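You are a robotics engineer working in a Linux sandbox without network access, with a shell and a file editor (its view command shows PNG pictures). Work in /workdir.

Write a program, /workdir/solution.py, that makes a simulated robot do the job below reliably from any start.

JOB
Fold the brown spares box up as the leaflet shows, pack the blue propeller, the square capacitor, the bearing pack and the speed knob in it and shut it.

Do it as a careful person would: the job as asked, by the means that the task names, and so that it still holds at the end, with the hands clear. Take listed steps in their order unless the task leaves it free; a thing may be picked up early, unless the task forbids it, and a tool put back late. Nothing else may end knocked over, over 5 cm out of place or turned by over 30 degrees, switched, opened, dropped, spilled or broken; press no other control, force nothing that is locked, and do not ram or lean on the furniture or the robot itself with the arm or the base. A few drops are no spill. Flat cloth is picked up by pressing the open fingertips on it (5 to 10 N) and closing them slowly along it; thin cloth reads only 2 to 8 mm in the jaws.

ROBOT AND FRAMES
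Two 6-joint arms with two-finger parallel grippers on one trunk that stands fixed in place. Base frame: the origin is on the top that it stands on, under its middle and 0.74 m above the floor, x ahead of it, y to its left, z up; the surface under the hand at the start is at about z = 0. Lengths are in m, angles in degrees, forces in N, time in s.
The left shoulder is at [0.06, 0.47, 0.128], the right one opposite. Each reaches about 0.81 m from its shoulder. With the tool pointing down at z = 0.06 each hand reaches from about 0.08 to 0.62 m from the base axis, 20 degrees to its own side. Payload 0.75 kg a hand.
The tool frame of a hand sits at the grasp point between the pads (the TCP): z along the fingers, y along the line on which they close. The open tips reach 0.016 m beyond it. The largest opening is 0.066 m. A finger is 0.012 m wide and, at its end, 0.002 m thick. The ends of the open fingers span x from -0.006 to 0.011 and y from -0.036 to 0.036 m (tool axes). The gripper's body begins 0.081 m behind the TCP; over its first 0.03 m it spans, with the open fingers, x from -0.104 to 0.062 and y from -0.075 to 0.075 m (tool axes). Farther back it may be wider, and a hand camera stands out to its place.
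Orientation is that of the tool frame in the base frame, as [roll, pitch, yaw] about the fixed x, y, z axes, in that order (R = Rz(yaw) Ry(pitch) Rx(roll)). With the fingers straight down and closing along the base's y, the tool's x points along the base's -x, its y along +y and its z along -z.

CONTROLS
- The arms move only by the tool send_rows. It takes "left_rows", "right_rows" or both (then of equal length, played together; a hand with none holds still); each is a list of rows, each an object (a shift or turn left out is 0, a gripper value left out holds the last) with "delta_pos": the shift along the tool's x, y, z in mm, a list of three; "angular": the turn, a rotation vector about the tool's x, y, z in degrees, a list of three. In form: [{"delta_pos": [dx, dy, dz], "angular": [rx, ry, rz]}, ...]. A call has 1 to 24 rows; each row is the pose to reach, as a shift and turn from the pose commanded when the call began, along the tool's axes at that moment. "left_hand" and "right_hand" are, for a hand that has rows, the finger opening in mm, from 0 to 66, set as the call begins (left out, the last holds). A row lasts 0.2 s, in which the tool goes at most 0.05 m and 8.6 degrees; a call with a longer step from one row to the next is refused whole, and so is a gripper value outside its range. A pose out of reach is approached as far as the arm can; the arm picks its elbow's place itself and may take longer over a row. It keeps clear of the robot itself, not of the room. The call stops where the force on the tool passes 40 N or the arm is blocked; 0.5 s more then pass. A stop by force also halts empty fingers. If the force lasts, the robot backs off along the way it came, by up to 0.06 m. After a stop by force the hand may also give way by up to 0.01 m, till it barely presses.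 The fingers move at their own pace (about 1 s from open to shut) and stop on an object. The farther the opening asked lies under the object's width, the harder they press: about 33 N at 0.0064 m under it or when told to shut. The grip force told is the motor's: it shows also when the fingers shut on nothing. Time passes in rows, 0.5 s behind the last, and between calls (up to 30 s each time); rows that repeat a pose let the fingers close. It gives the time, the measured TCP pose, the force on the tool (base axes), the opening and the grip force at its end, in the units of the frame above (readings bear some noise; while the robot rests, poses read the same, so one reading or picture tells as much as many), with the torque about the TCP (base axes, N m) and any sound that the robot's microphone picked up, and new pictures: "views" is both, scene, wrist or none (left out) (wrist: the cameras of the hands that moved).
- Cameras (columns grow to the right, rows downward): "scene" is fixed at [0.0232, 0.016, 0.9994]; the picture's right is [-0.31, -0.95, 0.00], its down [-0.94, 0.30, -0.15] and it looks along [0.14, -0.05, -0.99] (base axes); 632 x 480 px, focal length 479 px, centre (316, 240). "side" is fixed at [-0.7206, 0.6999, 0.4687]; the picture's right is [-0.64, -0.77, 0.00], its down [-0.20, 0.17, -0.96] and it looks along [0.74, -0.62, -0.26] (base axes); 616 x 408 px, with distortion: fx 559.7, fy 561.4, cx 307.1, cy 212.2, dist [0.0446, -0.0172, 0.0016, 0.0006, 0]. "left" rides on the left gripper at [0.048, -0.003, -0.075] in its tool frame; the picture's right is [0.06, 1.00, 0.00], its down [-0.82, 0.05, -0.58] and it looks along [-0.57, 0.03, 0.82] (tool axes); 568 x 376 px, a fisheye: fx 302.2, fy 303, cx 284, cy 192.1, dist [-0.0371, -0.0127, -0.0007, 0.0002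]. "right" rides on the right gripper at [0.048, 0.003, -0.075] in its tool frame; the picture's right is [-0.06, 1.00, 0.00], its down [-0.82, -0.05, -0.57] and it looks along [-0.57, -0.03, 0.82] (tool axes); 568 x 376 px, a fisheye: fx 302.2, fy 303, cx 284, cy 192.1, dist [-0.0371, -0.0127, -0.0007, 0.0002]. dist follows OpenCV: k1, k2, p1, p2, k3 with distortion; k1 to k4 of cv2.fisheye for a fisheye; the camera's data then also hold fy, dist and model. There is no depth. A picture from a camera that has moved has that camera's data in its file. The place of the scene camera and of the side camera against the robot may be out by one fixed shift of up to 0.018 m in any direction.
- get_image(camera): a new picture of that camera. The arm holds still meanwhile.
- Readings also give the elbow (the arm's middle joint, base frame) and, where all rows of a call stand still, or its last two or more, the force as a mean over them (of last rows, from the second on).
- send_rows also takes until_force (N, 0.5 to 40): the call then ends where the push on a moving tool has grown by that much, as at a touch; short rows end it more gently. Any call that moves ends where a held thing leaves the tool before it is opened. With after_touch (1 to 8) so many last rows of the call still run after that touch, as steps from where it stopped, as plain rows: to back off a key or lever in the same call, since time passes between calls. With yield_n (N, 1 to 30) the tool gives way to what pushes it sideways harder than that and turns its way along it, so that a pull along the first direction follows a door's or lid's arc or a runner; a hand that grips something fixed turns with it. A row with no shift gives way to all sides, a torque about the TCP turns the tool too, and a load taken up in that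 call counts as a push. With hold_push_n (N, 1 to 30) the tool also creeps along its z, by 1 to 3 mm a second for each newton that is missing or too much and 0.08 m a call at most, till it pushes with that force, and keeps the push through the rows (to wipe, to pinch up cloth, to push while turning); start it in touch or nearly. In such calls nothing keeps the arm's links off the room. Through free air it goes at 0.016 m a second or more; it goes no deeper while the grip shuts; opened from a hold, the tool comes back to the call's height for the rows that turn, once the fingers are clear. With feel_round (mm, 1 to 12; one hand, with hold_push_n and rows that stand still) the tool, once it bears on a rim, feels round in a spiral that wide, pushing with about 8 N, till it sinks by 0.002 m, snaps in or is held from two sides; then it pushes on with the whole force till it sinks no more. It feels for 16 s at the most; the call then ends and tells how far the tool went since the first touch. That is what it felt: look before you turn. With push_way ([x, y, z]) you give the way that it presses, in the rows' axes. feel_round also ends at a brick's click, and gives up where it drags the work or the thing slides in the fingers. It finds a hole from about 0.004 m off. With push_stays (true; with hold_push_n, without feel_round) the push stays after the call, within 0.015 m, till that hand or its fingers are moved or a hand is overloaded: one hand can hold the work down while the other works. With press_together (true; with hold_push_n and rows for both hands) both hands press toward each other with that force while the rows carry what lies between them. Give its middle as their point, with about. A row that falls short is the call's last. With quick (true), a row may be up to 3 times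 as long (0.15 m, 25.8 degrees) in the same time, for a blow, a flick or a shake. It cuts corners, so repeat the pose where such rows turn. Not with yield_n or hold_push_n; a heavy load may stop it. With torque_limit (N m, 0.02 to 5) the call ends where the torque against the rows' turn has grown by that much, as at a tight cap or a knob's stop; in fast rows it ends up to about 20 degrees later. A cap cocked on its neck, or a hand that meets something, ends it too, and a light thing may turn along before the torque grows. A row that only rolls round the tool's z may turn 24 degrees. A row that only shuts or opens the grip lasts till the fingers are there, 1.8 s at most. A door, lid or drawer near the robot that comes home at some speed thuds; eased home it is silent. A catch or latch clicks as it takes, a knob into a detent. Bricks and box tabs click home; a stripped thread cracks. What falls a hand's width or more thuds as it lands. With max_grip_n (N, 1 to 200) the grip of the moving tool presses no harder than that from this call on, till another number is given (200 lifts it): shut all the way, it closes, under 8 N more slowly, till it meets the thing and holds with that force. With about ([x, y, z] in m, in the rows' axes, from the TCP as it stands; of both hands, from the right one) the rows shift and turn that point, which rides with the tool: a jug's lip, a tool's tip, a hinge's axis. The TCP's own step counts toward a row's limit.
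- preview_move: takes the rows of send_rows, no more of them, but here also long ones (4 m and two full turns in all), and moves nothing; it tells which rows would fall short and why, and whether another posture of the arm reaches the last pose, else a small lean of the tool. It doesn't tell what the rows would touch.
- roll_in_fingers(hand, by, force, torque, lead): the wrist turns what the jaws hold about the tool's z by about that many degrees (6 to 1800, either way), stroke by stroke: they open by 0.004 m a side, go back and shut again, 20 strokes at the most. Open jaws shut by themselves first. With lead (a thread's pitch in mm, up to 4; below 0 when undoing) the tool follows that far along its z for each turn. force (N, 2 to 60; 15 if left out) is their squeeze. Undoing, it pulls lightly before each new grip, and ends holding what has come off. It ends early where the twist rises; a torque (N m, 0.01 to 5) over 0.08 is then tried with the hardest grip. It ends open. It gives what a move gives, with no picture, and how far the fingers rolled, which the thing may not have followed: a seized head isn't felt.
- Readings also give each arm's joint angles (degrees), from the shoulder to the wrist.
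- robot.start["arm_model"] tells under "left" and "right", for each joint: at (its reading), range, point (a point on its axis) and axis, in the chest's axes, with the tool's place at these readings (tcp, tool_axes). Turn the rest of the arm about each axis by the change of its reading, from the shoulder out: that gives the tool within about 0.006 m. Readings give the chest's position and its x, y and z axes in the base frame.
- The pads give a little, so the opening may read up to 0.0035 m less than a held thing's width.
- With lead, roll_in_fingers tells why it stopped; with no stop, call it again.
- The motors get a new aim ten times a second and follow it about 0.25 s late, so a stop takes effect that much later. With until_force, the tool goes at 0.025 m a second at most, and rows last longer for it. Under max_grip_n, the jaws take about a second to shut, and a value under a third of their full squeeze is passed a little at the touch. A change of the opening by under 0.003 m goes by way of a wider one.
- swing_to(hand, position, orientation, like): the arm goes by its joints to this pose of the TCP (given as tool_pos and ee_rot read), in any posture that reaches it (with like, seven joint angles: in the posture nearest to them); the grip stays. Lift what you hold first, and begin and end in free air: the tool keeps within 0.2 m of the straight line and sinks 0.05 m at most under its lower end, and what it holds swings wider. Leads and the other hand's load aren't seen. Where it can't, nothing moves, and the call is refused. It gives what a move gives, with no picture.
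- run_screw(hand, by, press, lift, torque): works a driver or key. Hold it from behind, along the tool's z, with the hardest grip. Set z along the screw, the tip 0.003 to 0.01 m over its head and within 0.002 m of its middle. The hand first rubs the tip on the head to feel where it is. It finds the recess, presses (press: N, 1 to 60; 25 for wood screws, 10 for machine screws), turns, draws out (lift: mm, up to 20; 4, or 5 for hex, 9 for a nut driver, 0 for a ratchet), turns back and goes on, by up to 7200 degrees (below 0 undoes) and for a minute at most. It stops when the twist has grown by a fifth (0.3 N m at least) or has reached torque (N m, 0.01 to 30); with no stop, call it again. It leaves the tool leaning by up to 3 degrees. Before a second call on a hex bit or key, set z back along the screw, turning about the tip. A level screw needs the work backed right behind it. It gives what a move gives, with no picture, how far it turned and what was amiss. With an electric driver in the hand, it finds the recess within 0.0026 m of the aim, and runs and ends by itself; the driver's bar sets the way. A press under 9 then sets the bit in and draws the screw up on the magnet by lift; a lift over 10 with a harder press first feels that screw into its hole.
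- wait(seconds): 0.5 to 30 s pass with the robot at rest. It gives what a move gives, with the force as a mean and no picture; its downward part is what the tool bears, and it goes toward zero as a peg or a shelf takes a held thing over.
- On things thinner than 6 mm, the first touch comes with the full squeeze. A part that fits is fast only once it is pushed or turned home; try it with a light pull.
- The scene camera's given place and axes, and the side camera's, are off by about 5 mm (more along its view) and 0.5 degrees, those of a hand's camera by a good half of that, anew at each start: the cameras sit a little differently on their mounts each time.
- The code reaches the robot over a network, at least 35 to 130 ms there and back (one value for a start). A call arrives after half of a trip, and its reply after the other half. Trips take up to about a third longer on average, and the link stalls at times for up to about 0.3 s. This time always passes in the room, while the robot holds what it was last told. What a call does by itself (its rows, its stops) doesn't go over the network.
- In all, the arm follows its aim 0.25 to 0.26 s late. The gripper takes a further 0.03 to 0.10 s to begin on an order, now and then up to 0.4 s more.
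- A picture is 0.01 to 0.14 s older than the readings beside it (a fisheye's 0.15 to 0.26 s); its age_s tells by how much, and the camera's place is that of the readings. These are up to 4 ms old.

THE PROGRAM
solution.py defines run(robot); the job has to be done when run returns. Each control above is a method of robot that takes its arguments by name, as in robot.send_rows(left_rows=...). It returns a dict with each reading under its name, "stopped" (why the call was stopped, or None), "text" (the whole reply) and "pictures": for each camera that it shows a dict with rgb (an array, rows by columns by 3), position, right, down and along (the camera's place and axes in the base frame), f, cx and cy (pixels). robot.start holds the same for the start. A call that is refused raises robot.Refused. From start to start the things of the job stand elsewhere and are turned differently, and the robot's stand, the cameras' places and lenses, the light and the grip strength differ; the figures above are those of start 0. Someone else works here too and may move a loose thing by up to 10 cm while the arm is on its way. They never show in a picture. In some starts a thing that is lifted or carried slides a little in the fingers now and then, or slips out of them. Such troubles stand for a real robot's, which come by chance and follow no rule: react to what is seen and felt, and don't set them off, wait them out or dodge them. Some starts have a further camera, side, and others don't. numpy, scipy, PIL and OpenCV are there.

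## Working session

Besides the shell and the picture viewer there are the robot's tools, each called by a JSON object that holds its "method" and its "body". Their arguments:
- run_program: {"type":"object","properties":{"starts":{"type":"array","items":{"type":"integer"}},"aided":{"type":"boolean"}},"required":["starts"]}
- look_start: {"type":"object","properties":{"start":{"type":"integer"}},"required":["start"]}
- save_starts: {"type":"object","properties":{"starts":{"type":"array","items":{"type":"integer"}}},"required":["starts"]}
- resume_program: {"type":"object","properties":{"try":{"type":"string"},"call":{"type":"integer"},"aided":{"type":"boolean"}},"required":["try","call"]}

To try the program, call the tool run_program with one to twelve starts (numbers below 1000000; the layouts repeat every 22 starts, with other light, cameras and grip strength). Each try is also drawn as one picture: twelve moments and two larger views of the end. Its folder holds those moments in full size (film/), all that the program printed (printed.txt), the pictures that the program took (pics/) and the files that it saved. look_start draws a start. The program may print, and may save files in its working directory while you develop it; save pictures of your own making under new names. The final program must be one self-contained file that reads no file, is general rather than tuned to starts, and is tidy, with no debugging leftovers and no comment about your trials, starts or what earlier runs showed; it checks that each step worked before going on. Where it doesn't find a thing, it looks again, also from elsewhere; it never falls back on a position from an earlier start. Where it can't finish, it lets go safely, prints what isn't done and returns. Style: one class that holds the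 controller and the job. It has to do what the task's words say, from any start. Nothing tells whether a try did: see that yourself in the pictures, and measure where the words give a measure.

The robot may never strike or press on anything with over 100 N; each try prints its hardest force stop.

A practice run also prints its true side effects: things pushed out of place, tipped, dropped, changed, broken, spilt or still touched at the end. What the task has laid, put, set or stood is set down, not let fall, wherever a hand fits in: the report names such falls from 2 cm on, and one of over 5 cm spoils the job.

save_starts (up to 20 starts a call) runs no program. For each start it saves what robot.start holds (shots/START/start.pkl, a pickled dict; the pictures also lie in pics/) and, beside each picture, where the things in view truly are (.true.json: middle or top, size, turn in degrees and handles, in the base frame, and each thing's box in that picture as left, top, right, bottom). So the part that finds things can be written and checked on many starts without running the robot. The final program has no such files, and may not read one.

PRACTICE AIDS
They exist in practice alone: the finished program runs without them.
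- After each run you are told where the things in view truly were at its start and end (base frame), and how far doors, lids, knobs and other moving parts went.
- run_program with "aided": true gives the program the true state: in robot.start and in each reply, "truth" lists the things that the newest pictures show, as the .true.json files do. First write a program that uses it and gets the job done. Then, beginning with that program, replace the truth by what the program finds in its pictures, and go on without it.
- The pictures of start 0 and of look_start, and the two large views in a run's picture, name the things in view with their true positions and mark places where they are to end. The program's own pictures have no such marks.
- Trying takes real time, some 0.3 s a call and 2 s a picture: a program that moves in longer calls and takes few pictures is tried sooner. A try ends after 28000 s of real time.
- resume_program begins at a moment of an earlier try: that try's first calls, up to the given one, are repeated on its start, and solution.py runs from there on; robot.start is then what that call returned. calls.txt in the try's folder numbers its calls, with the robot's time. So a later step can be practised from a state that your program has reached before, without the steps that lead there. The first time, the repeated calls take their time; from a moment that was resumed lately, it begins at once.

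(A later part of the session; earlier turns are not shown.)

{"method": "run_program", "body": {"starts": [168,169,170,171,172,173,174,175,186,187]}}

```text
start 168: the program ran to its end; ended at 1405 s after 905 calls; force stops 0; side effects: none; picture: runs/112_start168/film.png
truly, at the start (base frame, m): brown spares box middle [0.164, 0.018, 0.002], turned 0.0 degrees; blue propeller middle [0.086, -0.275, 0.01], turned -154.0 degrees; brown spares box inside top [0.164, 0.019, 0.003], turned 0.0 degrees; square capacitor middle [0.224, -0.311, 0.009], turned 24.0 degrees; bearing pack middle [0.316, -0.22, 0.009], turned -132.0 degrees; speed knob middle [0.283, -0.428, 0.009], turned -167.0 degrees; brown spares box lid flap middle [0.165, 0.313, 0.002], turned to 0.0 degrees (shut 90.0, open 0.0); brown spares box right lid wing middle [0.265, 0.222, 0.002], turned to 0.0 degrees (shut 90.0, open 0.0); brown spares box lid middle [0.165, 0.219, 0.002], turned to 0.0 degrees (shut 90.0, open 0.0); brown spares box right back ear middle [0.275, 0.12, 0.002], turned to 0.0 degrees (shut 90.0, open 0.0); brown spares box inner wall middle [0.163, -0.14, 0.002], turned to 0.0 degrees (shut 90.0, open 0.0)
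truly, at the end (base frame, m): brown spares box middle [0.184, -0.035, 0.002], turned 1.0 degrees; blue propeller middle [0.152, -0.027, 0.013], turned 114.0 degrees; brown spares box inside top [0.184, -0.034, 0.003], turned 1.0 degrees; square capacitor middle [0.237, -0.057, 0.012], turned 1.0 degrees; bearing pack middle [0.232, -0.008, 0.012], turned -177.0 degrees; speed knob middle [0.186, -0.08, 0.012], turned -164.0 degrees; brown spares box wall top middle [0.186, -0.112, 0.05], turned to 90.7 degrees (shut 90.0, open 0.0); brown spares box right front ear middle [0.243, -0.111, 0.026], turned to 89.6 degrees (shut 90.0, open 0.0); brown spares box front wall middle [0.186, -0.115, 0.026], turned to 89.4 degrees (shut 90.0, open 0.0); brown spares box inner wall middle [0.185, -0.108, 0.026], turned to 88.5 degrees (shut 90.0, open 0.0); brown spares box lid flap middle [0.185, -0.103, 0.023], turned to 84.8 degrees (shut 90.0, open 0.0); brown spares box left front ear middle [0.128, -0.112, 0.026], turned to 89.6 degrees (shut 90.0, open 0.0); brown spares box right back ear middle [0.243, 0.041, 0.026], turned to 90.8 degrees (shut 90.0, open 0.0); brown spares box back wall middle [0.183, 0.045, 0.026], turned to 87.7 degrees (shut 90.0, open 0.0)
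truly, parts that move: brown spares box lid flap turns from 90 (shut) to 0 (open) degrees: 0 at the start, -17.2 to 128.5 on the way, 84.8 at the end; brown spares box right lid wing turns from 90 (shut) to 0 (open) degrees: 0 at the start, 0 to 154.1 on the way, 91.3 at the end; brown spares box lid turns from 90 (shut) to 0 (open) degrees: 0 at the start, -3.3 to 94.9 on the way, 94.9 at the end; brown spares box right back ear turns from 90 (shut) to 0 (open) degrees: 0 at the start, -9.9 to 157.3 on the way, 90.8 at the end; brown spares box inner wall turns from 90 (shut) to 0 (open) degrees: 0 at the start, 0 to 110.6 on the way, 88.5 at the end; brown spares box left lid wing turns from 90 (shut) to 0 (open) degrees: 0 at the start, 0 to 155.5 on the way, 92.3 at the end; brown spares box back wall turns from 90 (shut) to 0 (open) degrees: -0 at the start, -0.5 to 90.7 on the way, 87.7 at the end; brown spares box left back ear turns from 90 (shut) to 0 (open) degrees: 0 at the start, -10.9 to 157.5 on the way, 90.9 at the end

start 169: the program ran to its end; ended at 1531 s after 1057 calls; force stops 0; side effects: none; picture: runs/112_start169/film.png
truly, at the start (base frame, m): brown spares box middle [0.169, 0.018, 0.002], turned 166.0 degrees; blue propeller middle [0.237, 0.228, 0.01], turned -94.0 degrees; brown spares box inside top [0.169, 0.016, 0.003], turned 166.0 degrees; square capacitor middle [0.368, 0.314, 0.009], turned -68.0 degrees; bearing pack middle [0.109, 0.307, 0.009], turned 100.0 degrees; speed knob middle [0.403, 0.221, 0.009], turned 118.0 degrees; leaflet middle [0.467, -0.189, 0.133], turned -97.0 degrees; marker pen middle [0.53, 0.4, 0.009], turned -78.0 degrees; brown spares box left lid wing middle [0.219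, -0.204, 0.002], turned to 0.0 degrees (shut 90.0, open 0.0); brown spares box inner wall middle [0.206, 0.171, 0.002], turned to -0.0 degrees (shut 90.0, open 0.0); desk calendar middle [0.61, 0.26, 0.065], turned -98.0 degrees; brown spares box wall top middle [0.2, 0.145, 0.002], turned to -0.0 degrees (shut 90.0, open 0.0); brown spares box lid flap middle [0.1, -0.268, 0.002], turned to 0.0 degrees (shut 90.0, open 0.0); brown spares box front wall middle [0.193, 0.118, 0.002], turned to -0.0 degrees (shut 90.0, open 0.0); brown spares box left front ear middle [0.301, 0.094, 0.002], turned to -0.0 degrees (shut 90.0, open 0.0); brown spares box left back ear middle [0.252, -0.108, 0.002], turned to 0.0 degrees (shut 90.0, open 0.0)
truly, at the end (base frame, m): brown spares box middle [0.183, 0.029, 0.002], turned 177.0 degrees; blue propeller middle [0.151, 0.026, 0.013], turned -10.0 degrees; brown spares box inside top [0.183, 0.028, 0.003], turned 177.0 degrees; square capacitor middle [0.238, 0.051, 0.012], turned -2.0 degrees; bearing pack middle [0.231, 0.002, 0.012], turned 177.0 degrees; speed knob middle [0.186, 0.075, 0.012], turned 116.0 degrees; leaflet middle [0.467, -0.189, 0.133], turned -97.0 degrees; marker pen middle [0.53, 0.4, 0.009], turned -78.0 degrees; brown spares box wall top middle [0.186, 0.105, 0.05], turned to 90.9 degrees (shut 90.0, open 0.0); brown spares box left front ear middle [0.243, 0.103, 0.026], turned to 89.6 degrees (shut 90.0, open 0.0); brown spares box front wall middle [0.186, 0.109, 0.026], turned to 89.4 degrees (shut 90.0, open 0.0); brown spares box inner wall middle [0.186, 0.102, 0.026], turned to 88.2 degrees (shut 90.0, open 0.0); brown spares box lid flap middle [0.186, 0.097, 0.023], turned to 85.0 degrees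 (shut 90.0, open 0.0); brown spares box right front ear middle [0.129, 0.108, 0.026], turned to 89.6 degrees (shut 90.0, open 0.0); desk calendar middle [0.61, 0.26, 0.065], turned -98.0 degrees; brown spares box left back ear middle [0.239, -0.048, 0.026], turned to 91.0 degrees (shut 90.0, open 0.0)
truly, parts that move: brown spares box left lid wing turns from 90 (shut) to 0 (open) degrees: 0 at the start, -0.7 to 152.7 on the way, 90.5 at the end; brown spares box inner wall turns from 90 (shut) to 0 (open) degrees: -0 at the start, -0 to 110.5 on the way, 88.2 at the end; brown spares box wall top turns from 90 (shut) to 0 (open) degrees: -0 at the start, -0.2 to 98.9 on the way, 90.9 at the end; brown spares box lid flap turns from 90 (shut) to 0 (open) degrees: 0 at the start, -16.7 to 133.2 on the way, 85 at the end; brown spares box front wall turns from 90 (shut) to 0 (open) degrees: -0 at the start, -0.1 to 90.7 on the way, 89.4 at the end; brown spares box left front ear turns from 90 (shut) to 0 (open) degrees: -0 at the start, -10.1 to 158.3 on the way, 89.6 at the end; brown spares box left back ear turns from 90 (shut) to 0 (open) degrees: 0 at the start, -10.1 to 155.4 on the way, 91 at the end; brown spares box right front ear turns from 90 (shut) to 0 (open) degrees: -0 at the start, -13.7 to 158.8 on the way, 89.6 at the end
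Trying again, because the blue propeller has slipped out.

start 170: the program ran to its end; ended at 1471 s after 973 calls; force stops 0; side effects: none; picture: runs/112_start170/film.png
truly, at the start (base frame, m): brown spares box middle [0.221, 0.089, 0.002], turned 26.0 degrees; blue propeller middle [0.028, -0.161, 0.01], turned -81.0 degrees; brown spares box inside top [0.22, 0.091, 0.003], turned 26.0 degrees; square capacitor middle [0.136, -0.086, 0.009], turned 145.0 degrees; bearing pack middle [0.288, -0.227, 0.009], turned -33.0 degrees; speed knob middle [0.154, -0.274, 0.009], turned -125.0 degrees; brown spares box front wall middle [0.267, -0.004, 0.002], turned to -0.0 degrees (shut 90.0, open 0.0); brown spares box wall top middle [0.279, -0.028, 0.002], turned to -0.0 degrees (shut 90.0, open 0.0); brown spares box inner wall middle [0.291, -0.052, 0.002], turned to 0.0 degrees (shut 90.0, open 0.0); brown spares box right front ear middle [0.366, 0.044, 0.002], turned to -0.0 degrees (shut 90.0, open 0.0); brown spares box left front ear middle [0.168, -0.054, 0.002], turned to -0.0 degrees (shut 90.0, open 0.0); brown spares box right side middle [0.32, 0.138, 0.002], turned to 0.0 degrees (shut 90.0, open 0.0); brown spares box left side middle [0.122, 0.04, 0.002], turned to 0.0 degrees (shut 90.0, open 0.0); brown spares box back wall middle [0.175, 0.182, 0.002], turned to -0.0 degrees (shut 90.0, open 0.0); brown spares box right back ear middle [0.275, 0.23, 0.002], turned to 0.0 degrees (shut 90.0, open 0.0); brown spares box left back ear middle [0.076, 0.132, 0.002], turned to 0.0 degrees (shut 90.0, open 0.0)
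truly, at the end (base frame, m): brown spares box middle [0.184, -0.027, 0.002], turned 2.0 degrees; blue propeller middle [0.151, -0.023, 0.013], turned -121.0 degrees; brown spares box inside top [0.184, -0.025, 0.003], turned 2.0 degrees; square capacitor middle [0.239, -0.048, 0.012], turned 1.0 degrees; bearing pack middle [0.233, 0.0, 0.012], turned -178.0 degrees; speed knob middle [0.186, -0.071, 0.012], turned -124.0 degrees; brown spares box wall top middle [0.187, -0.103, 0.05], turned to 90.9 degrees (shut 90.0, open 0.0); brown spares box right front ear middle [0.244, -0.101, 0.026], turned to 89.6 degrees (shut 90.0, open 0.0); brown spares box front wall middle [0.187, -0.106, 0.026], turned to 89.4 degrees (shut 90.0, open 0.0); brown spares box inner wall middle [0.186, -0.099, 0.026], turned to 88.2 degrees (shut 90.0, open 0.0); brown spares box lid flap middle [0.186, -0.095, 0.023], turned to 85.2 degrees (shut 90.0, open 0.0); brown spares box left front ear middle [0.129, -0.104, 0.026], turned to 89.6 degrees (shut 90.0, open 0.0); brown spares box right back ear middle [0.241, 0.049, 0.026], turned to 92.8 degrees (shut 90.0, open 0.0); brown spares box back wall middle [0.182, 0.053, 0.026], turned to 87.9 degrees (shut 90.0, open 0.0)
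truly, parts that move: brown spares box front wall turns from 90 (shut) to 0 (open) degrees: -0 at the start, -0.1 to 90.4 on the way, 89.4 at the end; brown spares box wall top turns from 90 (shut) to 0 (open) degrees: -0 at the start, -0.2 to 98.3 on the way, 90.9 at the end; brown spares box inner wall turns from 90 (shut) to 0 (open) degrees: 0 at the start, 0 to 109.2 on the way, 88.2 at the end; brown spares box right front ear turns from 90 (shut) to 0 (open) degrees: -0 at the start, -11 to 158.4 on the way, 89.6 at the end; brown spares box left front ear turns from 90 (shut) to 0 (open) degrees: -0 at the start, -13.7 to 158.4 on the way, 89.6 at the end; brown spares box right side turns from 90 (shut) to 0 (open) degrees: 0 at the start, 0 to 139.8 on the way, 89.8 at the end; brown spares box left side turns from 90 (shut) to 0 (open) degrees: 0 at the start, 0 to 141.1 on the way, 89.8 at the end; brown spares box back wall turns from 90 (shut) to 0 (open) degrees: -0 at the start, -0.5 to 90.7 on the way, 87.9 at the end
Trying again, because the square capacitor is not between the fingers.

start 171: the program ran to its end; ended at 1447 s after 1001 calls; force stops 0; side effects: none; picture: runs/112_start171/film.png
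truly, at the start (base frame, m): brown spares box middle [0.211, -0.104, 0.002], turned 172.0 degrees; blue propeller middle [0.131, 0.176, 0.01], turned -124.0 degrees; brown spares box inside top [0.211, -0.106, 0.003], turned 172.0 degrees; square capacitor middle [0.067, 0.334, 0.009], turned 177.0 degrees; bearing pack middle [0.029, 0.096, 0.009], turned -82.0 degrees; speed knob middle [0.234, 0.317, 0.009], turned 130.0 degrees; brown spares box left lid wing middle [0.283, -0.32, 0.002], turned to 0.0 degrees (shut 90.0, open 0.0); brown spares box lid flap middle [0.172, -0.397, 0.002], turned to 0.0 degrees (shut 90.0, open 0.0); marker pen middle [0.48, 0.35, 0.009], turned -78.0 degrees; brown spares box left back ear middle [0.307, -0.221, 0.002], turned to 0.0 degrees (shut 90.0, open 0.0); brown spares box lid middle [0.184, -0.304, 0.002], turned to 0.0 degrees (shut 90.0, open 0.0); leaflet middle [0.491, -0.162, 0.133], turned -87.0 degrees; desk calendar middle [0.56, 0.21, 0.065], turned -98.0 degrees; brown spares box back wall middle [0.197, -0.207, 0.002], turned to -0.0 degrees (shut 90.0, open 0.0); brown spares box right lid wing middle [0.084, -0.294, 0.002], turned to 0.0 degrees (shut 90.0, open 0.0); brown spares box left side middle [0.321, -0.119, 0.002], turned to 0.0 degrees (shut 90.0, open 0.0)
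truly, at the end (base frame, m): brown spares box middle [0.181, 0.028, 0.002], turned 177.0 degrees; blue propeller middle [0.153, 0.026, 0.013], turned -9.0 degrees; brown spares box inside top [0.181, 0.027, 0.003], turned 177.0 degrees; square capacitor middle [0.133, 0.403, 0.009], turned -176.0 degrees; bearing pack middle [0.174, 0.303, 0.009], turned -141.0 degrees; speed knob middle [0.234, 0.317, 0.009], turned 130.0 degrees; brown spares box wall top middle [0.185, 0.104, 0.05], turned to 86.7 degrees (shut 90.0, open 0.0); brown spares box right front ear middle [0.128, 0.107, 0.026], turned to 89.6 degrees (shut 90.0, open 0.0); brown spares box lid flap middle [0.169, -0.216, 0.116], turned to 77.2 degrees (shut 90.0, open 0.0); brown spares box front wall middle [0.185, 0.108, 0.026], turned to 89.4 degrees (shut 90.0, open 0.0); brown spares box inner wall middle [0.185, 0.1, 0.026], turned to 92.5 degrees (shut 90.0, open 0.0); brown spares box left front ear middle [0.243, 0.101, 0.026], turned to 89.6 degrees (shut 90.0, open 0.0); brown spares box left lid wing middle [0.254, -0.155, 0.078], turned to 89.7 degrees (shut 90.0, open 0.0); marker pen middle [0.48, 0.35, 0.009], turned -78.0 degrees; brown spares box right side middle [0.095, 0.033, 0.026], turned to 89.0 degrees (shut 90.0, open 0.0); brown spares box lid middle [0.172, -0.157, 0.061], turned to 2.2 degrees (shut 90.0, open 0.0)
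truly, parts that move: brown spares box left lid wing turns from 90 (shut) to 0 (open) degrees: 0 at the start, -0.9 to 151.4 on the way, 89.7 at the end; brown spares box lid flap turns from 90 (shut) to 0 (open) degrees: 0 at the start, -16.6 to 131.9 on the way, 77.2 at the end; brown spares box left back ear turns from 90 (shut) to 0 (open) degrees: 0 at the start, -8.1 to 157.3 on the way, 93.2 at the end; brown spares box lid turns from 90 (shut) to 0 (open) degrees: 0 at the start, -3.1 to 3.2 on the way, 2.2 at the end; brown spares box back wall turns from 90 (shut) to 0 (open) degrees: -0 at the start, -0.7 to 90.7 on the way, 27.7 at the end; brown spares box right lid wing turns from 90 (shut) to 0 (open) degrees: 0 at the start, 0 to 153.7 on the way, 91.2 at the end; brown spares box left side turns from 90 (shut) to 0 (open) degrees: 0 at the start, 0 to 138.5 on the way, 89 at the end; brown spares box right back ear turns from 90 (shut) to 0 (open) degrees: 0 at the start, -11.7 to 157.8 on the way, 93.5 at the end
Trying again, because the ear has slipped out.
Trying again, because the square capacitor has moved.
Trying again, because the square capacitor is out of reach.
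Trying again, because the square capacitor is out of reach.
Trying again, because the square capacitor is out of reach.
Trying again, because the square capacitor is out of reach.
Trying again, because the square capacitor is out of reach.
Trying again, because the square capacitor is out of reach.
Trying again, because the square capacitor is out of reach.
Stopped, because the square capacitor is not in the box. Not done: pack the spares; shut the lid; take the hands away.

start 172: the program ran to its end; ended at 1576 s after 1065 calls; force stops 0; side effects: none; picture: runs/112_start172/film.png
truly, at the start (base frame, m): brown spares box middle [0.197, -0.14, 0.002], turned -176.0 degrees; blue propeller middle [0.22, 0.189, 0.01], turned -61.0 degrees; brown spares box inside top [0.197, -0.142, 0.003], turned -176.0 degrees; square capacitor middle [0.107, 0.121, 0.009], turned 43.0 degrees; bearing pack middle [0.068, 0.35, 0.009], turned -5.0 degrees; speed knob middle [0.335, 0.11, 0.009], turned 97.0 degrees; brown spares box left front ear middle [0.299, -0.027, 0.002], turned to -0.0 degrees (shut 90.0, open 0.0); leaflet middle [0.442, -0.191, 0.133], turned -86.0 degrees; brown spares box left side middle [0.308, -0.132, 0.002], turned to 0.0 degrees (shut 90.0, open 0.0); brown spares box front wall middle [0.189, -0.037, 0.002], turned to -0.0 degrees (shut 90.0, open 0.0); brown spares box wall top middle [0.187, -0.01, 0.002], turned to -0.0 degrees (shut 90.0, open 0.0); brown spares box inner wall middle [0.185, 0.017, 0.002], turned to 0.0 degrees (shut 90.0, open 0.0); brown spares box left back ear middle [0.315, -0.234, 0.002], turned to 0.0 degrees (shut 90.0, open 0.0); brown spares box back wall middle [0.205, -0.243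, 0.002], turned to -0.0 degrees (shut 90.0, open 0.0); brown spares box right front ear middle [0.079, -0.044, 0.002], turned to -0.0 degrees (shut 90.0, open 0.0); brown spares box right side middle [0.087, -0.149, 0.002], turned to 0.0 degrees (shut 90.0, open 0.0)
truly, at the end (base frame, m): brown spares box middle [0.186, 0.034, 0.002], turned 178.0 degrees; blue propeller middle [0.158, 0.027, 0.013], turned 6.0 degrees; brown spares box inside top [0.186, 0.032, 0.003], turned 178.0 degrees; square capacitor middle [0.239, 0.055, 0.012], turned -180.0 degrees; bearing pack middle [0.234, 0.006, 0.012], turned -3.0 degrees; speed knob middle [0.188, 0.077, 0.012], turned 98.0 degrees; leaflet middle [0.442, -0.191, 0.133], turned -86.0 degrees; marker pen middle [0.53, 0.4, 0.009], turned -78.0 degrees; brown spares box wall top middle [0.188, 0.11, 0.05], turned to 90.6 degrees (shut 90.0, open 0.0); brown spares box left front ear middle [0.246, 0.108, 0.026], turned to 89.6 degrees (shut 90.0, open 0.0); brown spares box front wall middle [0.188, 0.113, 0.026], turned to 89.4 degrees (shut 90.0, open 0.0); brown spares box inner wall middle [0.188, 0.106, 0.026], turned to 88.6 degrees (shut 90.0, open 0.0); brown spares box lid flap middle [0.188, 0.101, 0.025], turned to 85.2 degrees (shut 90.0, open 0.0); brown spares box right front ear middle [0.131, 0.112, 0.026], turned to 89.6 degrees (shut 90.0, open 0.0); desk calendar middle [0.61, 0.26, 0.065], turned -98.0 degrees; brown spares box left back ear middle [0.243, -0.044, 0.026], turned to 89.7 degrees (shut 90.0, open 0.0)
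truly, parts that move: brown spares box left front ear turns from 90 (shut) to 0 (open) degrees: -0 at the start, -10.2 to 158.5 on the way, 89.6 at the end; brown spares box left side turns from 90 (shut) to 0 (open) degrees: 0 at the start, 0 to 139.4 on the way, 89.6 at the end; brown spares box front wall turns from 90 (shut) to 0 (open) degrees: -0 at the start, -0.1 to 90.6 on the way, 89.4 at the end; brown spares box wall top turns from 90 (shut) to 0 (open) degrees: -0 at the start, -0.2 to 98 on the way, 90.6 at the end; brown spares box inner wall turns from 90 (shut) to 0 (open) degrees: 0 at the start, 0 to 110.4 on the way, 88.6 at the end; brown spares box left back ear turns from 90 (shut) to 0 (open) degrees: 0 at the start, -10.2 to 154.9 on the way, 89.7 at the end; brown spares box back wall turns from 90 (shut) to 0 (open) degrees: -0 at the start, -0.9 to 90.6 on the way, 87.5 at the end; brown spares box right front ear turns from 90 (shut) to 0 (open) degrees: -0 at the start, -10.7 to 158.1 on the way, 89.6 at the end
Trying again, because the speed knob is not between the fingers.
Trying again, because the ear has slipped out.

start 173: the program ran to its end; ended at 1440 s after 942 calls; force stops 0; side effects: none; picture: runs/112_start173/film.png
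truly, at the start (base frame, m): brown spares box middle [0.171, -0.1, 0.002], turned 157.0 degrees; blue propeller middle [0.342, 0.261, 0.01], turned 103.0 degrees; brown spares box inside top [0.171, -0.101, 0.003], turned 157.0 degrees; square capacitor middle [0.369, 0.151, 0.009], turned -81.0 degrees; bearing pack middle [0.066, 0.211, 0.009], turned -20.0 degrees; speed knob middle [0.152, 0.255, 0.009], turned 121.0 degrees; brown spares box left front ear middle [0.315, -0.047, 0.002], turned to -0.0 degrees (shut 90.0, open 0.0); brown spares box wall top middle [0.224, 0.02, 0.002], turned to -0.0 degrees (shut 90.0, open 0.0); brown spares box front wall middle [0.213, -0.005, 0.002], turned to -0.0 degrees (shut 90.0, open 0.0); brown spares box inner wall middle [0.234, 0.045, 0.002], turned to 0.0 degrees (shut 90.0, open 0.0); leaflet middle [0.461, -0.124, 0.133], turned -97.0 degrees; brown spares box left side middle [0.273, -0.144, 0.002], turned to 0.0 degrees (shut 90.0, open 0.0); brown spares box right front ear middle [0.112, 0.041, 0.002], turned to -0.0 degrees (shut 90.0, open 0.0); brown spares box right side middle [0.07, -0.055, 0.002], turned to 0.0 degrees (shut 90.0, open 0.0); brown spares box left back ear middle [0.232, -0.238, 0.002], turned to 0.0 degrees (shut 90.0, open 0.0); brown spares box back wall middle [0.13, -0.194, 0.002], turned to -0.0 degrees (shut 90.0, open 0.0)
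truly, at the end (base frame, m): brown spares box middle [0.185, 0.034, 0.002], turned 179.0 degrees; blue propeller middle [0.149, 0.03, 0.013], turned -125.0 degrees; brown spares box inside top [0.185, 0.033, 0.003], turned 179.0 degrees; square capacitor middle [0.237, 0.055, 0.012], turned -2.0 degrees; bearing pack middle [0.235, 0.006, 0.012], turned -2.0 degrees; speed knob middle [0.188, 0.076, 0.012], turned 120.0 degrees; marker pen middle [0.53, 0.4, 0.009], turned -78.0 degrees; brown spares box wall top middle [0.186, 0.11, 0.05], turned to 90.7 degrees (shut 90.0, open 0.0); leaflet middle [0.461, -0.124, 0.133], turned -97.0 degrees; brown spares box left front ear middle [0.244, 0.109, 0.026], turned to 89.6 degrees (shut 90.0, open 0.0); brown spares box front wall middle [0.187, 0.114, 0.026], turned to 89.4 degrees (shut 90.0, open 0.0); brown spares box inner wall middle [0.186, 0.106, 0.026], turned to 88.5 degrees (shut 90.0, open 0.0); brown spares box lid flap middle [0.186, 0.102, 0.025], turned to 85.3 degrees (shut 90.0, open 0.0); brown spares box right front ear middle [0.129, 0.111, 0.026], turned to 89.6 degrees (shut 90.0, open 0.0); desk calendar middle [0.61, 0.26, 0.065], turned -98.0 degrees; brown spares box left back ear middle [0.243, -0.043, 0.026], turned to 90.2 degrees (shut 90.0, open 0.0)
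truly, parts that move: brown spares box left front ear turns from 90 (shut) to 0 (open) degrees: -0 at the start, -10.7 to 159.1 on the way, 89.6 at the end; brown spares box wall top turns from 90 (shut) to 0 (open) degrees: -0 at the start, -0.2 to 99 on the way, 90.7 at the end; brown spares box front wall turns from 90 (shut) to 0 (open) degrees: -0 at the start, -0.1 to 90.7 on the way, 89.4 at the end; brown spares box inner wall turns from 90 (shut) to 0 (open) degrees: 0 at the start, 0 to 111 on the way, 88.5 at the end; brown spares box left side turns from 90 (shut) to 0 (open) degrees: 0 at the start, 0 to 139.7 on the way, 89.7 at the end; brown spares box right front ear turns from 90 (shut) to 0 (open) degrees: -0 at the start, -13.3 to 158.8 on the way, 89.6 at the end; brown spares box right side turns from 90 (shut) to 0 (open) degrees: 0 at the start, 0 to 140.9 on the way, 89.7 at the end; brown spares box left back ear turns from 90 (shut) to 0 (open) degrees: 0 at the start, -10.7 to 156.2 on the way, 90.2 at the end

start 174: the program ran to its end; ended at 1611 s after 1043 calls; force stops 0; side effects: none; picture: runs/112_start174/film.png
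truly, at the start (base frame, m): brown spares box middle [0.185, -0.105, 0.002], turned -177.0 degrees; blue propeller middle [0.222, 0.179, 0.01], turned -109.0 degrees; brown spares box inside top [0.185, -0.107, 0.003], turned -177.0 degrees; square capacitor middle [0.106, 0.199, 0.009], turned -108.0 degrees; bearing pack middle [0.047, 0.314, 0.009], turned 74.0 degrees; speed knob middle [0.389, 0.176, 0.009], turned 27.0 degrees; brown spares box left front ear middle [0.291, 0.005, 0.002], turned to -0.0 degrees (shut 90.0, open 0.0); brown spares box left side middle [0.296, -0.1, 0.002], turned to 0.0 degrees (shut 90.0, open 0.0); brown spares box front wall middle [0.181, -0.002, 0.002], turned to -0.0 degrees (shut 90.0, open 0.0); brown spares box wall top middle [0.179, 0.026, 0.002], turned to -0.0 degrees (shut 90.0, open 0.0); brown spares box inner wall middle [0.178, 0.052, 0.002], turned to 0.0 degrees (shut 90.0, open 0.0); leaflet middle [0.489, -0.1, 0.133], turned -79.0 degrees; brown spares box left back ear middle [0.3, -0.203, 0.002], turned to 0.0 degrees (shut 90.0, open 0.0); brown spares box back wall middle [0.19, -0.208, 0.002], turned to -0.0 degrees (shut 90.0, open 0.0); brown spares box right front ear middle [0.07, -0.005, 0.002], turned to -0.0 degrees (shut 90.0, open 0.0); brown spares box right side middle [0.075, -0.11, 0.002], turned to 0.0 degrees (shut 90.0, open 0.0)
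truly, at the end (base frame, m): brown spares box middle [0.178, 0.034, 0.002], turned 177.0 degrees; blue propeller middle [0.149, 0.03, 0.013], turned -5.0 degrees; brown spares box inside top [0.178, 0.032, 0.003], turned 177.0 degrees; square capacitor middle [0.233, 0.055, 0.012], turned -6.0 degrees; bearing pack middle [0.227, 0.005, 0.012], turned 177.0 degrees; speed knob middle [0.182, 0.079, 0.012], turned 24.0 degrees; marker pen middle [0.53, 0.35, 0.009], turned -78.0 degrees; brown spares box wall top middle [0.182, 0.11, 0.05], turned to 90.5 degrees (shut 90.0, open 0.0); brown spares box left front ear middle [0.239, 0.107, 0.026], turned to 89.6 degrees (shut 90.0, open 0.0); brown spares box front wall middle [0.182, 0.113, 0.026], turned to 89.4 degrees (shut 90.0, open 0.0); brown spares box inner wall middle [0.182, 0.106, 0.026], turned to 88.6 degrees (shut 90.0, open 0.0); brown spares box lid flap middle [0.181, 0.102, 0.024], turned to 85.3 degrees (shut 90.0, open 0.0); brown spares box right front ear middle [0.125, 0.112, 0.026], turned to 89.6 degrees (shut 90.0, open 0.0); leaflet middle [0.489, -0.1, 0.133], turned -79.0 degrees; brown spares box left back ear middle [0.235, -0.043, 0.026], turned to 93.0 degrees (shut 90.0, open 0.0); brown spares box back wall middle [0.175, -0.046, 0.026], turned to 88.0 degrees (shut 90.0, open 0.0)
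truly, parts that move: brown spares box left front ear turns from 90 (shut) to 0 (open) degrees: -0 at the start, -11 to 158.6 on the way, 89.6 at the end; brown spares box left side turns from 90 (shut) to 0 (open) degrees: 0 at the start, 0 to 139.8 on the way, 89.8 at the end; brown spares box front wall turns from 90 (shut) to 0 (open) degrees: -0 at the start, -0.1 to 90.7 on the way, 89.4 at the end; brown spares box wall top turns from 90 (shut) to 0 (open) degrees: -0 at the start, -0.2 to 99 on the way, 90.5 at the end; brown spares box inner wall turns from 90 (shut) to 0 (open) degrees: 0 at the start, 0 to 109.4 on the way, 88.6 at the end; brown spares box left back ear turns from 90 (shut) to 0 (open) degrees: 0 at the start, -10.9 to 156.8 on the way, 93 at the end; brown spares box back wall turns from 90 (shut) to 0 (open) degrees: -0 at the start, -0.6 to 90.7 on the way, 88 at the end; brown spares box right front ear turns from 90 (shut) to 0 (open) degrees: -0 at the start, -13.8 to 159.1 on the way, 89.6 at the end

start 175: the program ran to its end; ended at 1512 s after 961 calls; force stops 0; side effects: none; picture: runs/112_start175/film.png
truly, at the start (base frame, m): brown spares box middle [0.194, -0.021, 0.002], turned -19.0 degrees; blue propeller middle [0.012, -0.221, 0.01], turned 125.0 degrees; brown spares box inside top [0.194, -0.019, 0.003], turned -19.0 degrees; square capacitor middle [0.244, -0.341, 0.009], turned -175.0 degrees; bearing pack middle [0.167, -0.274, 0.009], turned -5.0 degrees; speed knob middle [0.104, -0.336, 0.009], turned -83.0 degrees; brown spares box lid flap middle [0.288, 0.258, 0.002], turned to 0.0 degrees (shut 90.0, open 0.0); brown spares box right front ear middle [0.264, -0.156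, 0.002], turned to -0.0 degrees (shut 90.0, open 0.0); brown spares box lid middle [0.258, 0.17, 0.002], turned to 0.0 degrees (shut 90.0, open 0.0); brown spares box inner wall middle [0.143, -0.17, 0.002], turned to 0.0 degrees (shut 90.0, open 0.0); brown spares box right lid wing middle [0.354, 0.14, 0.002], turned to 0.0 degrees (shut 90.0, open 0.0); brown spares box wall top middle [0.152, -0.145, 0.002], turned to -0.0 degrees (shut 90.0, open 0.0); brown spares box left lid wing middle [0.164, 0.205, 0.002], turned to 0.0 degrees (shut 90.0, open 0.0); brown spares box front wall middle [0.16, -0.119, 0.002], turned to -0.0 degrees (shut 90.0, open 0.0); brown spares box right side middle [0.298, -0.057, 0.002], turned to 0.0 degrees (shut 90.0, open 0.0)
truly, at the end (base frame, m): brown spares box middle [0.178, -0.029, 0.002], turned 2.0 degrees; blue propeller middle [0.147, -0.022, 0.013], turned 122.0 degrees; brown spares box inside top [0.178, -0.027, 0.003], turned 2.0 degrees; square capacitor middle [0.234, -0.049, 0.012], turned -177.0 degrees; bearing pack middle [0.23, 0.001, 0.012], turned -178.0 degrees; speed knob middle [0.183, -0.074, 0.012], turned -80.0 degrees; brown spares box wall top middle [0.181, -0.105, 0.049], turned to 91.5 degrees (shut 90.0, open 0.0); brown spares box right front ear middle [0.239, -0.102, 0.026], turned to 89.6 degrees (shut 90.0, open 0.0); brown spares box front wall middle [0.181, -0.108, 0.026], turned to 89.4 degrees (shut 90.0, open 0.0); brown spares box inner wall middle [0.181, -0.101, 0.026], turned to 87.6 degrees (shut 90.0, open 0.0); brown spares box lid flap middle [0.181, -0.096, 0.024], turned to 84.8 degrees (shut 90.0, open 0.0); brown spares box left front ear middle [0.124, -0.107, 0.026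], turned to 89.6 degrees (shut 90.0, open 0.0); brown spares box right back ear middle [0.235, 0.049, 0.026], turned to 89.8 degrees (shut 90.0, open 0.0); brown spares box back wall middle [0.175, 0.051, 0.026], turned to 87.6 degrees (shut 90.0, open 0.0)
truly, parts that move: brown spares box lid flap turns from 90 (shut) to 0 (open) degrees: 0 at the start, -17.9 to 127.9 on the way, 84.8 at the end; brown spares box right front ear turns from 90 (shut) to 0 (open) degrees: -0 at the start, -8.4 to 160.1 on the way, 89.6 at the end; brown spares box lid turns from 90 (shut) to 0 (open) degrees: 0 at the start, -2.1 to 94.9 on the way, 94.9 at the end; brown spares box inner wall turns from 90 (shut) to 0 (open) degrees: 0 at the start, 0 to 108.2 on the way, 87.6 at the end; brown spares box right lid wing turns from 90 (shut) to 0 (open) degrees: 0 at the start, -0.6 to 155.1 on the way, 91.9 at the end; brown spares box wall top turns from 90 (shut) to 0 (open) degrees: -0 at the start, -0.3 to 98.1 on the way, 91.5 at the end; brown spares box left lid wing turns from 90 (shut) to 0 (open) degrees: 0 at the start, 0 to 155.5 on the way, 92.2 at the end; brown spares box front wall turns from 90 (shut) to 0 (open) degrees: -0 at the start, -0.1 to 90.6 on the way, 89.4 at the end

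start 186: the program ran to its end; ended at 1549 s after 995 calls; force stops 0; side effects: none; picture: runs/112_start186/film.png
truly, at the start (base frame, m): brown spares box middle [0.053, -0.152, 0.002], turned 172.0 degrees; blue propeller middle [0.315, 0.139, 0.01], turned 71.0 degrees; brown spares box inside top [0.053, -0.154, 0.003], turned 172.0 degrees; square capacitor middle [0.034, 0.203, 0.009], turned -103.0 degrees; bearing pack middle [0.193, 0.32, 0.009], turned 143.0 degrees; speed knob middle [0.099, 0.129, 0.009], turned 131.0 degrees; brown spares box left front ear middle [0.177, -0.062, 0.002], turned to -0.0 degrees (shut 90.0, open 0.0); brown spares box inner wall middle [0.074, 0.004, 0.002], turned to 0.0 degrees (shut 90.0, open 0.0); brown spares box wall top middle [0.071, -0.022, 0.002], turned to -0.0 degrees (shut 90.0, open 0.0); brown spares box left side middle [0.163, -0.166, 0.002], turned to 0.0 degrees (shut 90.0, open 0.0); brown spares box front wall middle [0.067, -0.049, 0.002], turned to -0.0 degrees (shut 90.0, open 0.0); leaflet middle [0.506, -0.251, 0.133], turned -73.0 degrees; brown spares box left back ear middle [0.149, -0.268, 0.002], turned to 0.0 degrees (shut 90.0, open 0.0); brown spares box right front ear middle [-0.042, -0.033, 0.002], turned to -0.0 degrees (shut 90.0, open 0.0); desk calendar middle [0.61, 0.21, 0.065], turned -98.0 degrees; brown spares box back wall middle [0.04, -0.254, 0.002], turned to -0.0 degrees (shut 90.0, open 0.0)
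truly, at the end (base frame, m): brown spares box middle [0.181, 0.031, 0.002], turned 178.0 degrees; blue propeller middle [0.149, 0.032, 0.013], turned 106.0 degrees; brown spares box inside top [0.181, 0.03, 0.003], turned 178.0 degrees; square capacitor middle [0.236, 0.052, 0.012], turned 0.0 degrees; bearing pack middle [0.232, 0.003, 0.012], turned 176.0 degrees; speed knob middle [0.184, 0.076, 0.012], turned 130.0 degrees; leaflet middle [0.506, -0.251, 0.133], turned -73.0 degrees; marker pen middle [0.53, 0.35, 0.009], turned -78.0 degrees; brown spares box wall top middle [0.184, 0.107, 0.05], turned to 90.6 degrees (shut 90.0, open 0.0); brown spares box left front ear middle [0.242, 0.105, 0.026], turned to 89.6 degrees (shut 90.0, open 0.0); brown spares box front wall middle [0.185, 0.111, 0.026], turned to 89.4 degrees (shut 90.0, open 0.0); brown spares box inner wall middle [0.184, 0.104, 0.026], turned to 88.5 degrees (shut 90.0, open 0.0); brown spares box lid flap middle [0.184, 0.099, 0.023], turned to 85.1 degrees (shut 90.0, open 0.0); brown spares box right front ear middle [0.127, 0.11, 0.026], turned to 89.6 degrees (shut 90.0, open 0.0); brown spares box left back ear middle [0.238, -0.045, 0.026], turned to 92.6 degrees (shut 90.0, open 0.0); brown spares box back wall middle [0.178, -0.048, 0.026], turned to 87.9 degrees (shut 90.0, open 0.0)
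truly, parts that move: brown spares box left front ear turns from 90 (shut) to 0 (open) degrees: -0 at the start, -10.6 to 158.6 on the way, 89.6 at the end; brown spares box inner wall turns from 90 (shut) to 0 (open) degrees: 0 at the start, 0 to 110.5 on the way, 88.5 at the end; brown spares box wall top turns from 90 (shut) to 0 (open) degrees: -0 at the start, -0.2 to 98.9 on the way, 90.6 at the end; brown spares box left side turns from 90 (shut) to 0 (open) degrees: 0 at the start, 0 to 139.6 on the way, 89.8 at the end; brown spares box front wall turns from 90 (shut) to 0 (open) degrees: -0 at the start, -0.1 to 90.7 on the way, 89.4 at the end; brown spares box left back ear turns from 90 (shut) to 0 (open) degrees: 0 at the start, -10.6 to 157.9 on the way, 92.6 at the end; brown spares box right front ear turns from 90 (shut) to 0 (open) degrees: -0 at the start, -12.2 to 157.9 on the way, 89.6 at the end; brown spares box back wall turns from 90 (shut) to 0 (open) degrees: -0 at the start, -0.7 to 90.7 on the way, 87.9 at the end
Trying again, because the ear has slipped out.
Trying again, because the ear has slipped out.

start 187: the program ran to its end; ended at 1600 s after 1078 calls; force stops 0; side effects: none; picture: runs/112_start187/film.png
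truly, at the start (base frame, m): brown spares box middle [0.189, 0.066, 0.002], turned -38.0 degrees; blue propeller middle [0.007, -0.21, 0.01], turned 46.0 degrees; brown spares box inside top [0.19, 0.068, 0.003], turned -38.0 degrees; square capacitor middle [0.274, -0.307, 0.009], turned 167.0 degrees; bearing pack middle [0.151, -0.254, 0.009], turned -52.0 degrees; speed knob middle [0.28, -0.168, 0.009], turned 155.0 degrees; brown spares box lid flap middle [0.369, 0.3, 0.002], turned to 0.0 degrees (shut 90.0, open 0.0); brown spares box left lid wing middle [0.235, 0.289, 0.002], turned to 0.0 degrees (shut 90.0, open 0.0); brown spares box lid middle [0.312, 0.226, 0.002], turned to 0.0 degrees (shut 90.0, open 0.0); brown spares box right lid wing middle [0.394, 0.167, 0.002], turned to 0.0 degrees (shut 90.0, open 0.0); brown spares box right front ear middle [0.213, -0.084, 0.002], turned to -0.0 degrees (shut 90.0, open 0.0); brown spares box left back ear middle [0.165, 0.215, 0.002], turned to 0.0 degrees (shut 90.0, open 0.0); brown spares box back wall middle [0.252, 0.148, 0.002], turned to -0.0 degrees (shut 90.0, open 0.0)
truly, at the end (base frame, m): brown spares box middle [0.186, -0.032, 0.002], turned 0.0 degrees; blue propeller middle [0.158, -0.031, 0.013], turned -6.0 degrees; brown spares box inside top [0.186, -0.031, 0.003], turned 0.0 degrees; square capacitor middle [0.24, -0.054, 0.012], turned 2.0 degrees; bearing pack middle [0.237, -0.005, 0.012], turned -177.0 degrees; speed knob middle [0.188, -0.077, 0.012], turned 156.0 degrees; brown spares box wall top middle [0.186, -0.108, 0.05], turned to 90.9 degrees (shut 90.0, open 0.0); brown spares box right front ear middle [0.244, -0.108, 0.026], turned to 89.6 degrees (shut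 90.0, open 0.0); brown spares box front wall middle [0.186, -0.112, 0.026], turned to 89.4 degrees (shut 90.0, open 0.0); brown spares box inner wall middle [0.186, -0.105, 0.026], turned to 88.2 degrees (shut 90.0, open 0.0); brown spares box lid flap middle [0.186, -0.1, 0.023], turned to 85.1 degrees (shut 90.0, open 0.0); brown spares box left front ear middle [0.129, -0.109, 0.026], turned to 89.6 degrees (shut 90.0, open 0.0); brown spares box right back ear middle [0.245, 0.043, 0.026], turned to 92.1 degrees (shut 90.0, open 0.0); brown spares box back wall middle [0.185, 0.048, 0.026], turned to 87.9 degrees (shut 90.0, open 0.0); brown spares box right side middle [0.272, -0.032, 0.026], turned to 89.7 degrees (shut 90.0, open 0.0)
truly, parts that move: brown spares box lid flap turns from 90 (shut) to 0 (open) degrees: 0 at the start, -17 to 125.7 on the way, 85.1 at the end; brown spares box left lid wing turns from 90 (shut) to 0 (open) degrees: 0 at the start, 0 to 154 on the way, 91.3 at the end; brown spares box lid turns from 90 (shut) to 0 (open) degrees: 0 at the start, -3.7 to 94.6 on the way, 94.6 at the end; brown spares box right lid wing turns from 90 (shut) to 0 (open) degrees: 0 at the start, -0.7 to 153.4 on the way, 90.9 at the end; brown spares box right front ear turns from 90 (shut) to 0 (open) degrees: -0 at the start, -10.5 to 159.6 on the way, 89.6 at the end; brown spares box left back ear turns from 90 (shut) to 0 (open) degrees: 0 at the start, -10.3 to 158.1 on the way, 93.2 at the end; brown spares box back wall turns from 90 (shut) to 0 (open) degrees: -0 at the start, -0.5 to 90.7 on the way, 87.9 at the end; brown spares box left side turns from 90 (shut) to 0 (open) degrees: 0 at the start, 0 to 139.5 on the way, 89.8 at the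 end
Trying again, because the ear has slipped out.
Trying again, because the ear has slipped out.
Trying again, because the ear is not between the fingers.
Trying again, because the ear has slipped out.
```

```bash
cd /workdir && cmp solution.py dev/main.py && tools/fin 112 && cat runs/112_start171/printed.txt && tail -30 runs/112_start171/calls.txt && ls runs/112_start171/pics | tail -30
```

```text
Trying again, because the ear has slipped out.
Trying again, because the square capacitor has moved.
Trying again, because the square capacitor is out of reach.
Trying again, because the square capacitor is out of reach.
Trying again, because the square capacitor is out of reach.
Trying again, because the square capacitor is out of reach.
Trying again, because the square capacitor is out of reach.
Trying again, because the square capacitor is out of reach.
Trying again, because the square capacitor is out of reach.
Stopped, because the square capacitor is not in the box. Not done: pack the spares; shut the lid; take the hands away.
972 1418.4 s swing_to
973 1419.8 s send_rows
974 1420.6 s swing_to
975 1424.3 s send_rows
976 1425.0 s swing_to
977 1426.2 s send_rows
978 1426.3 s get_image
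979 1426.4 s get_image
980 1426.6 s preview_move
981 1431.0 s send_rows
982 1431.8 s swing_to
983 1431.9 s get_image
984 1432.4 s preview_move
985 1433.8 s send_rows
986 1434.5 s swing_to
987 1434.6 s get_image
988 1435.2 s preview_move
989 1435.3 s preview_move
990 1435.4 s preview_move
991 1435.5 s preview_move
992 1436.9 s send_rows
993 1438.2 s send_rows
994 1439.0 s swing_to
995 1440.4 s send_rows
996 1441.2 s swing_to
997 1442.6 s send_rows
998 1444.0 s send_rows
999 1444.7 s swing_to
1000 1446.2 s send_rows
1001 1447.0 s swing_to
914_scene.json
914_scene.png
918_left.json
918_left.png
922_left.json
922_left.png
936_left.json
936_left.png
937_scene.json
937_scene.png
941_left.json
941_left.png
945_left.json
945_left.png
959_left.json
959_left.png
960_scene.json
960_scene.png
964_left.json
964_left.png
968_left.json
968_left.png
981_left.json
981_left.png
982_scene.json
982_scene.png
986_left.json
986_left.png
990_left.json
990_left.png
```

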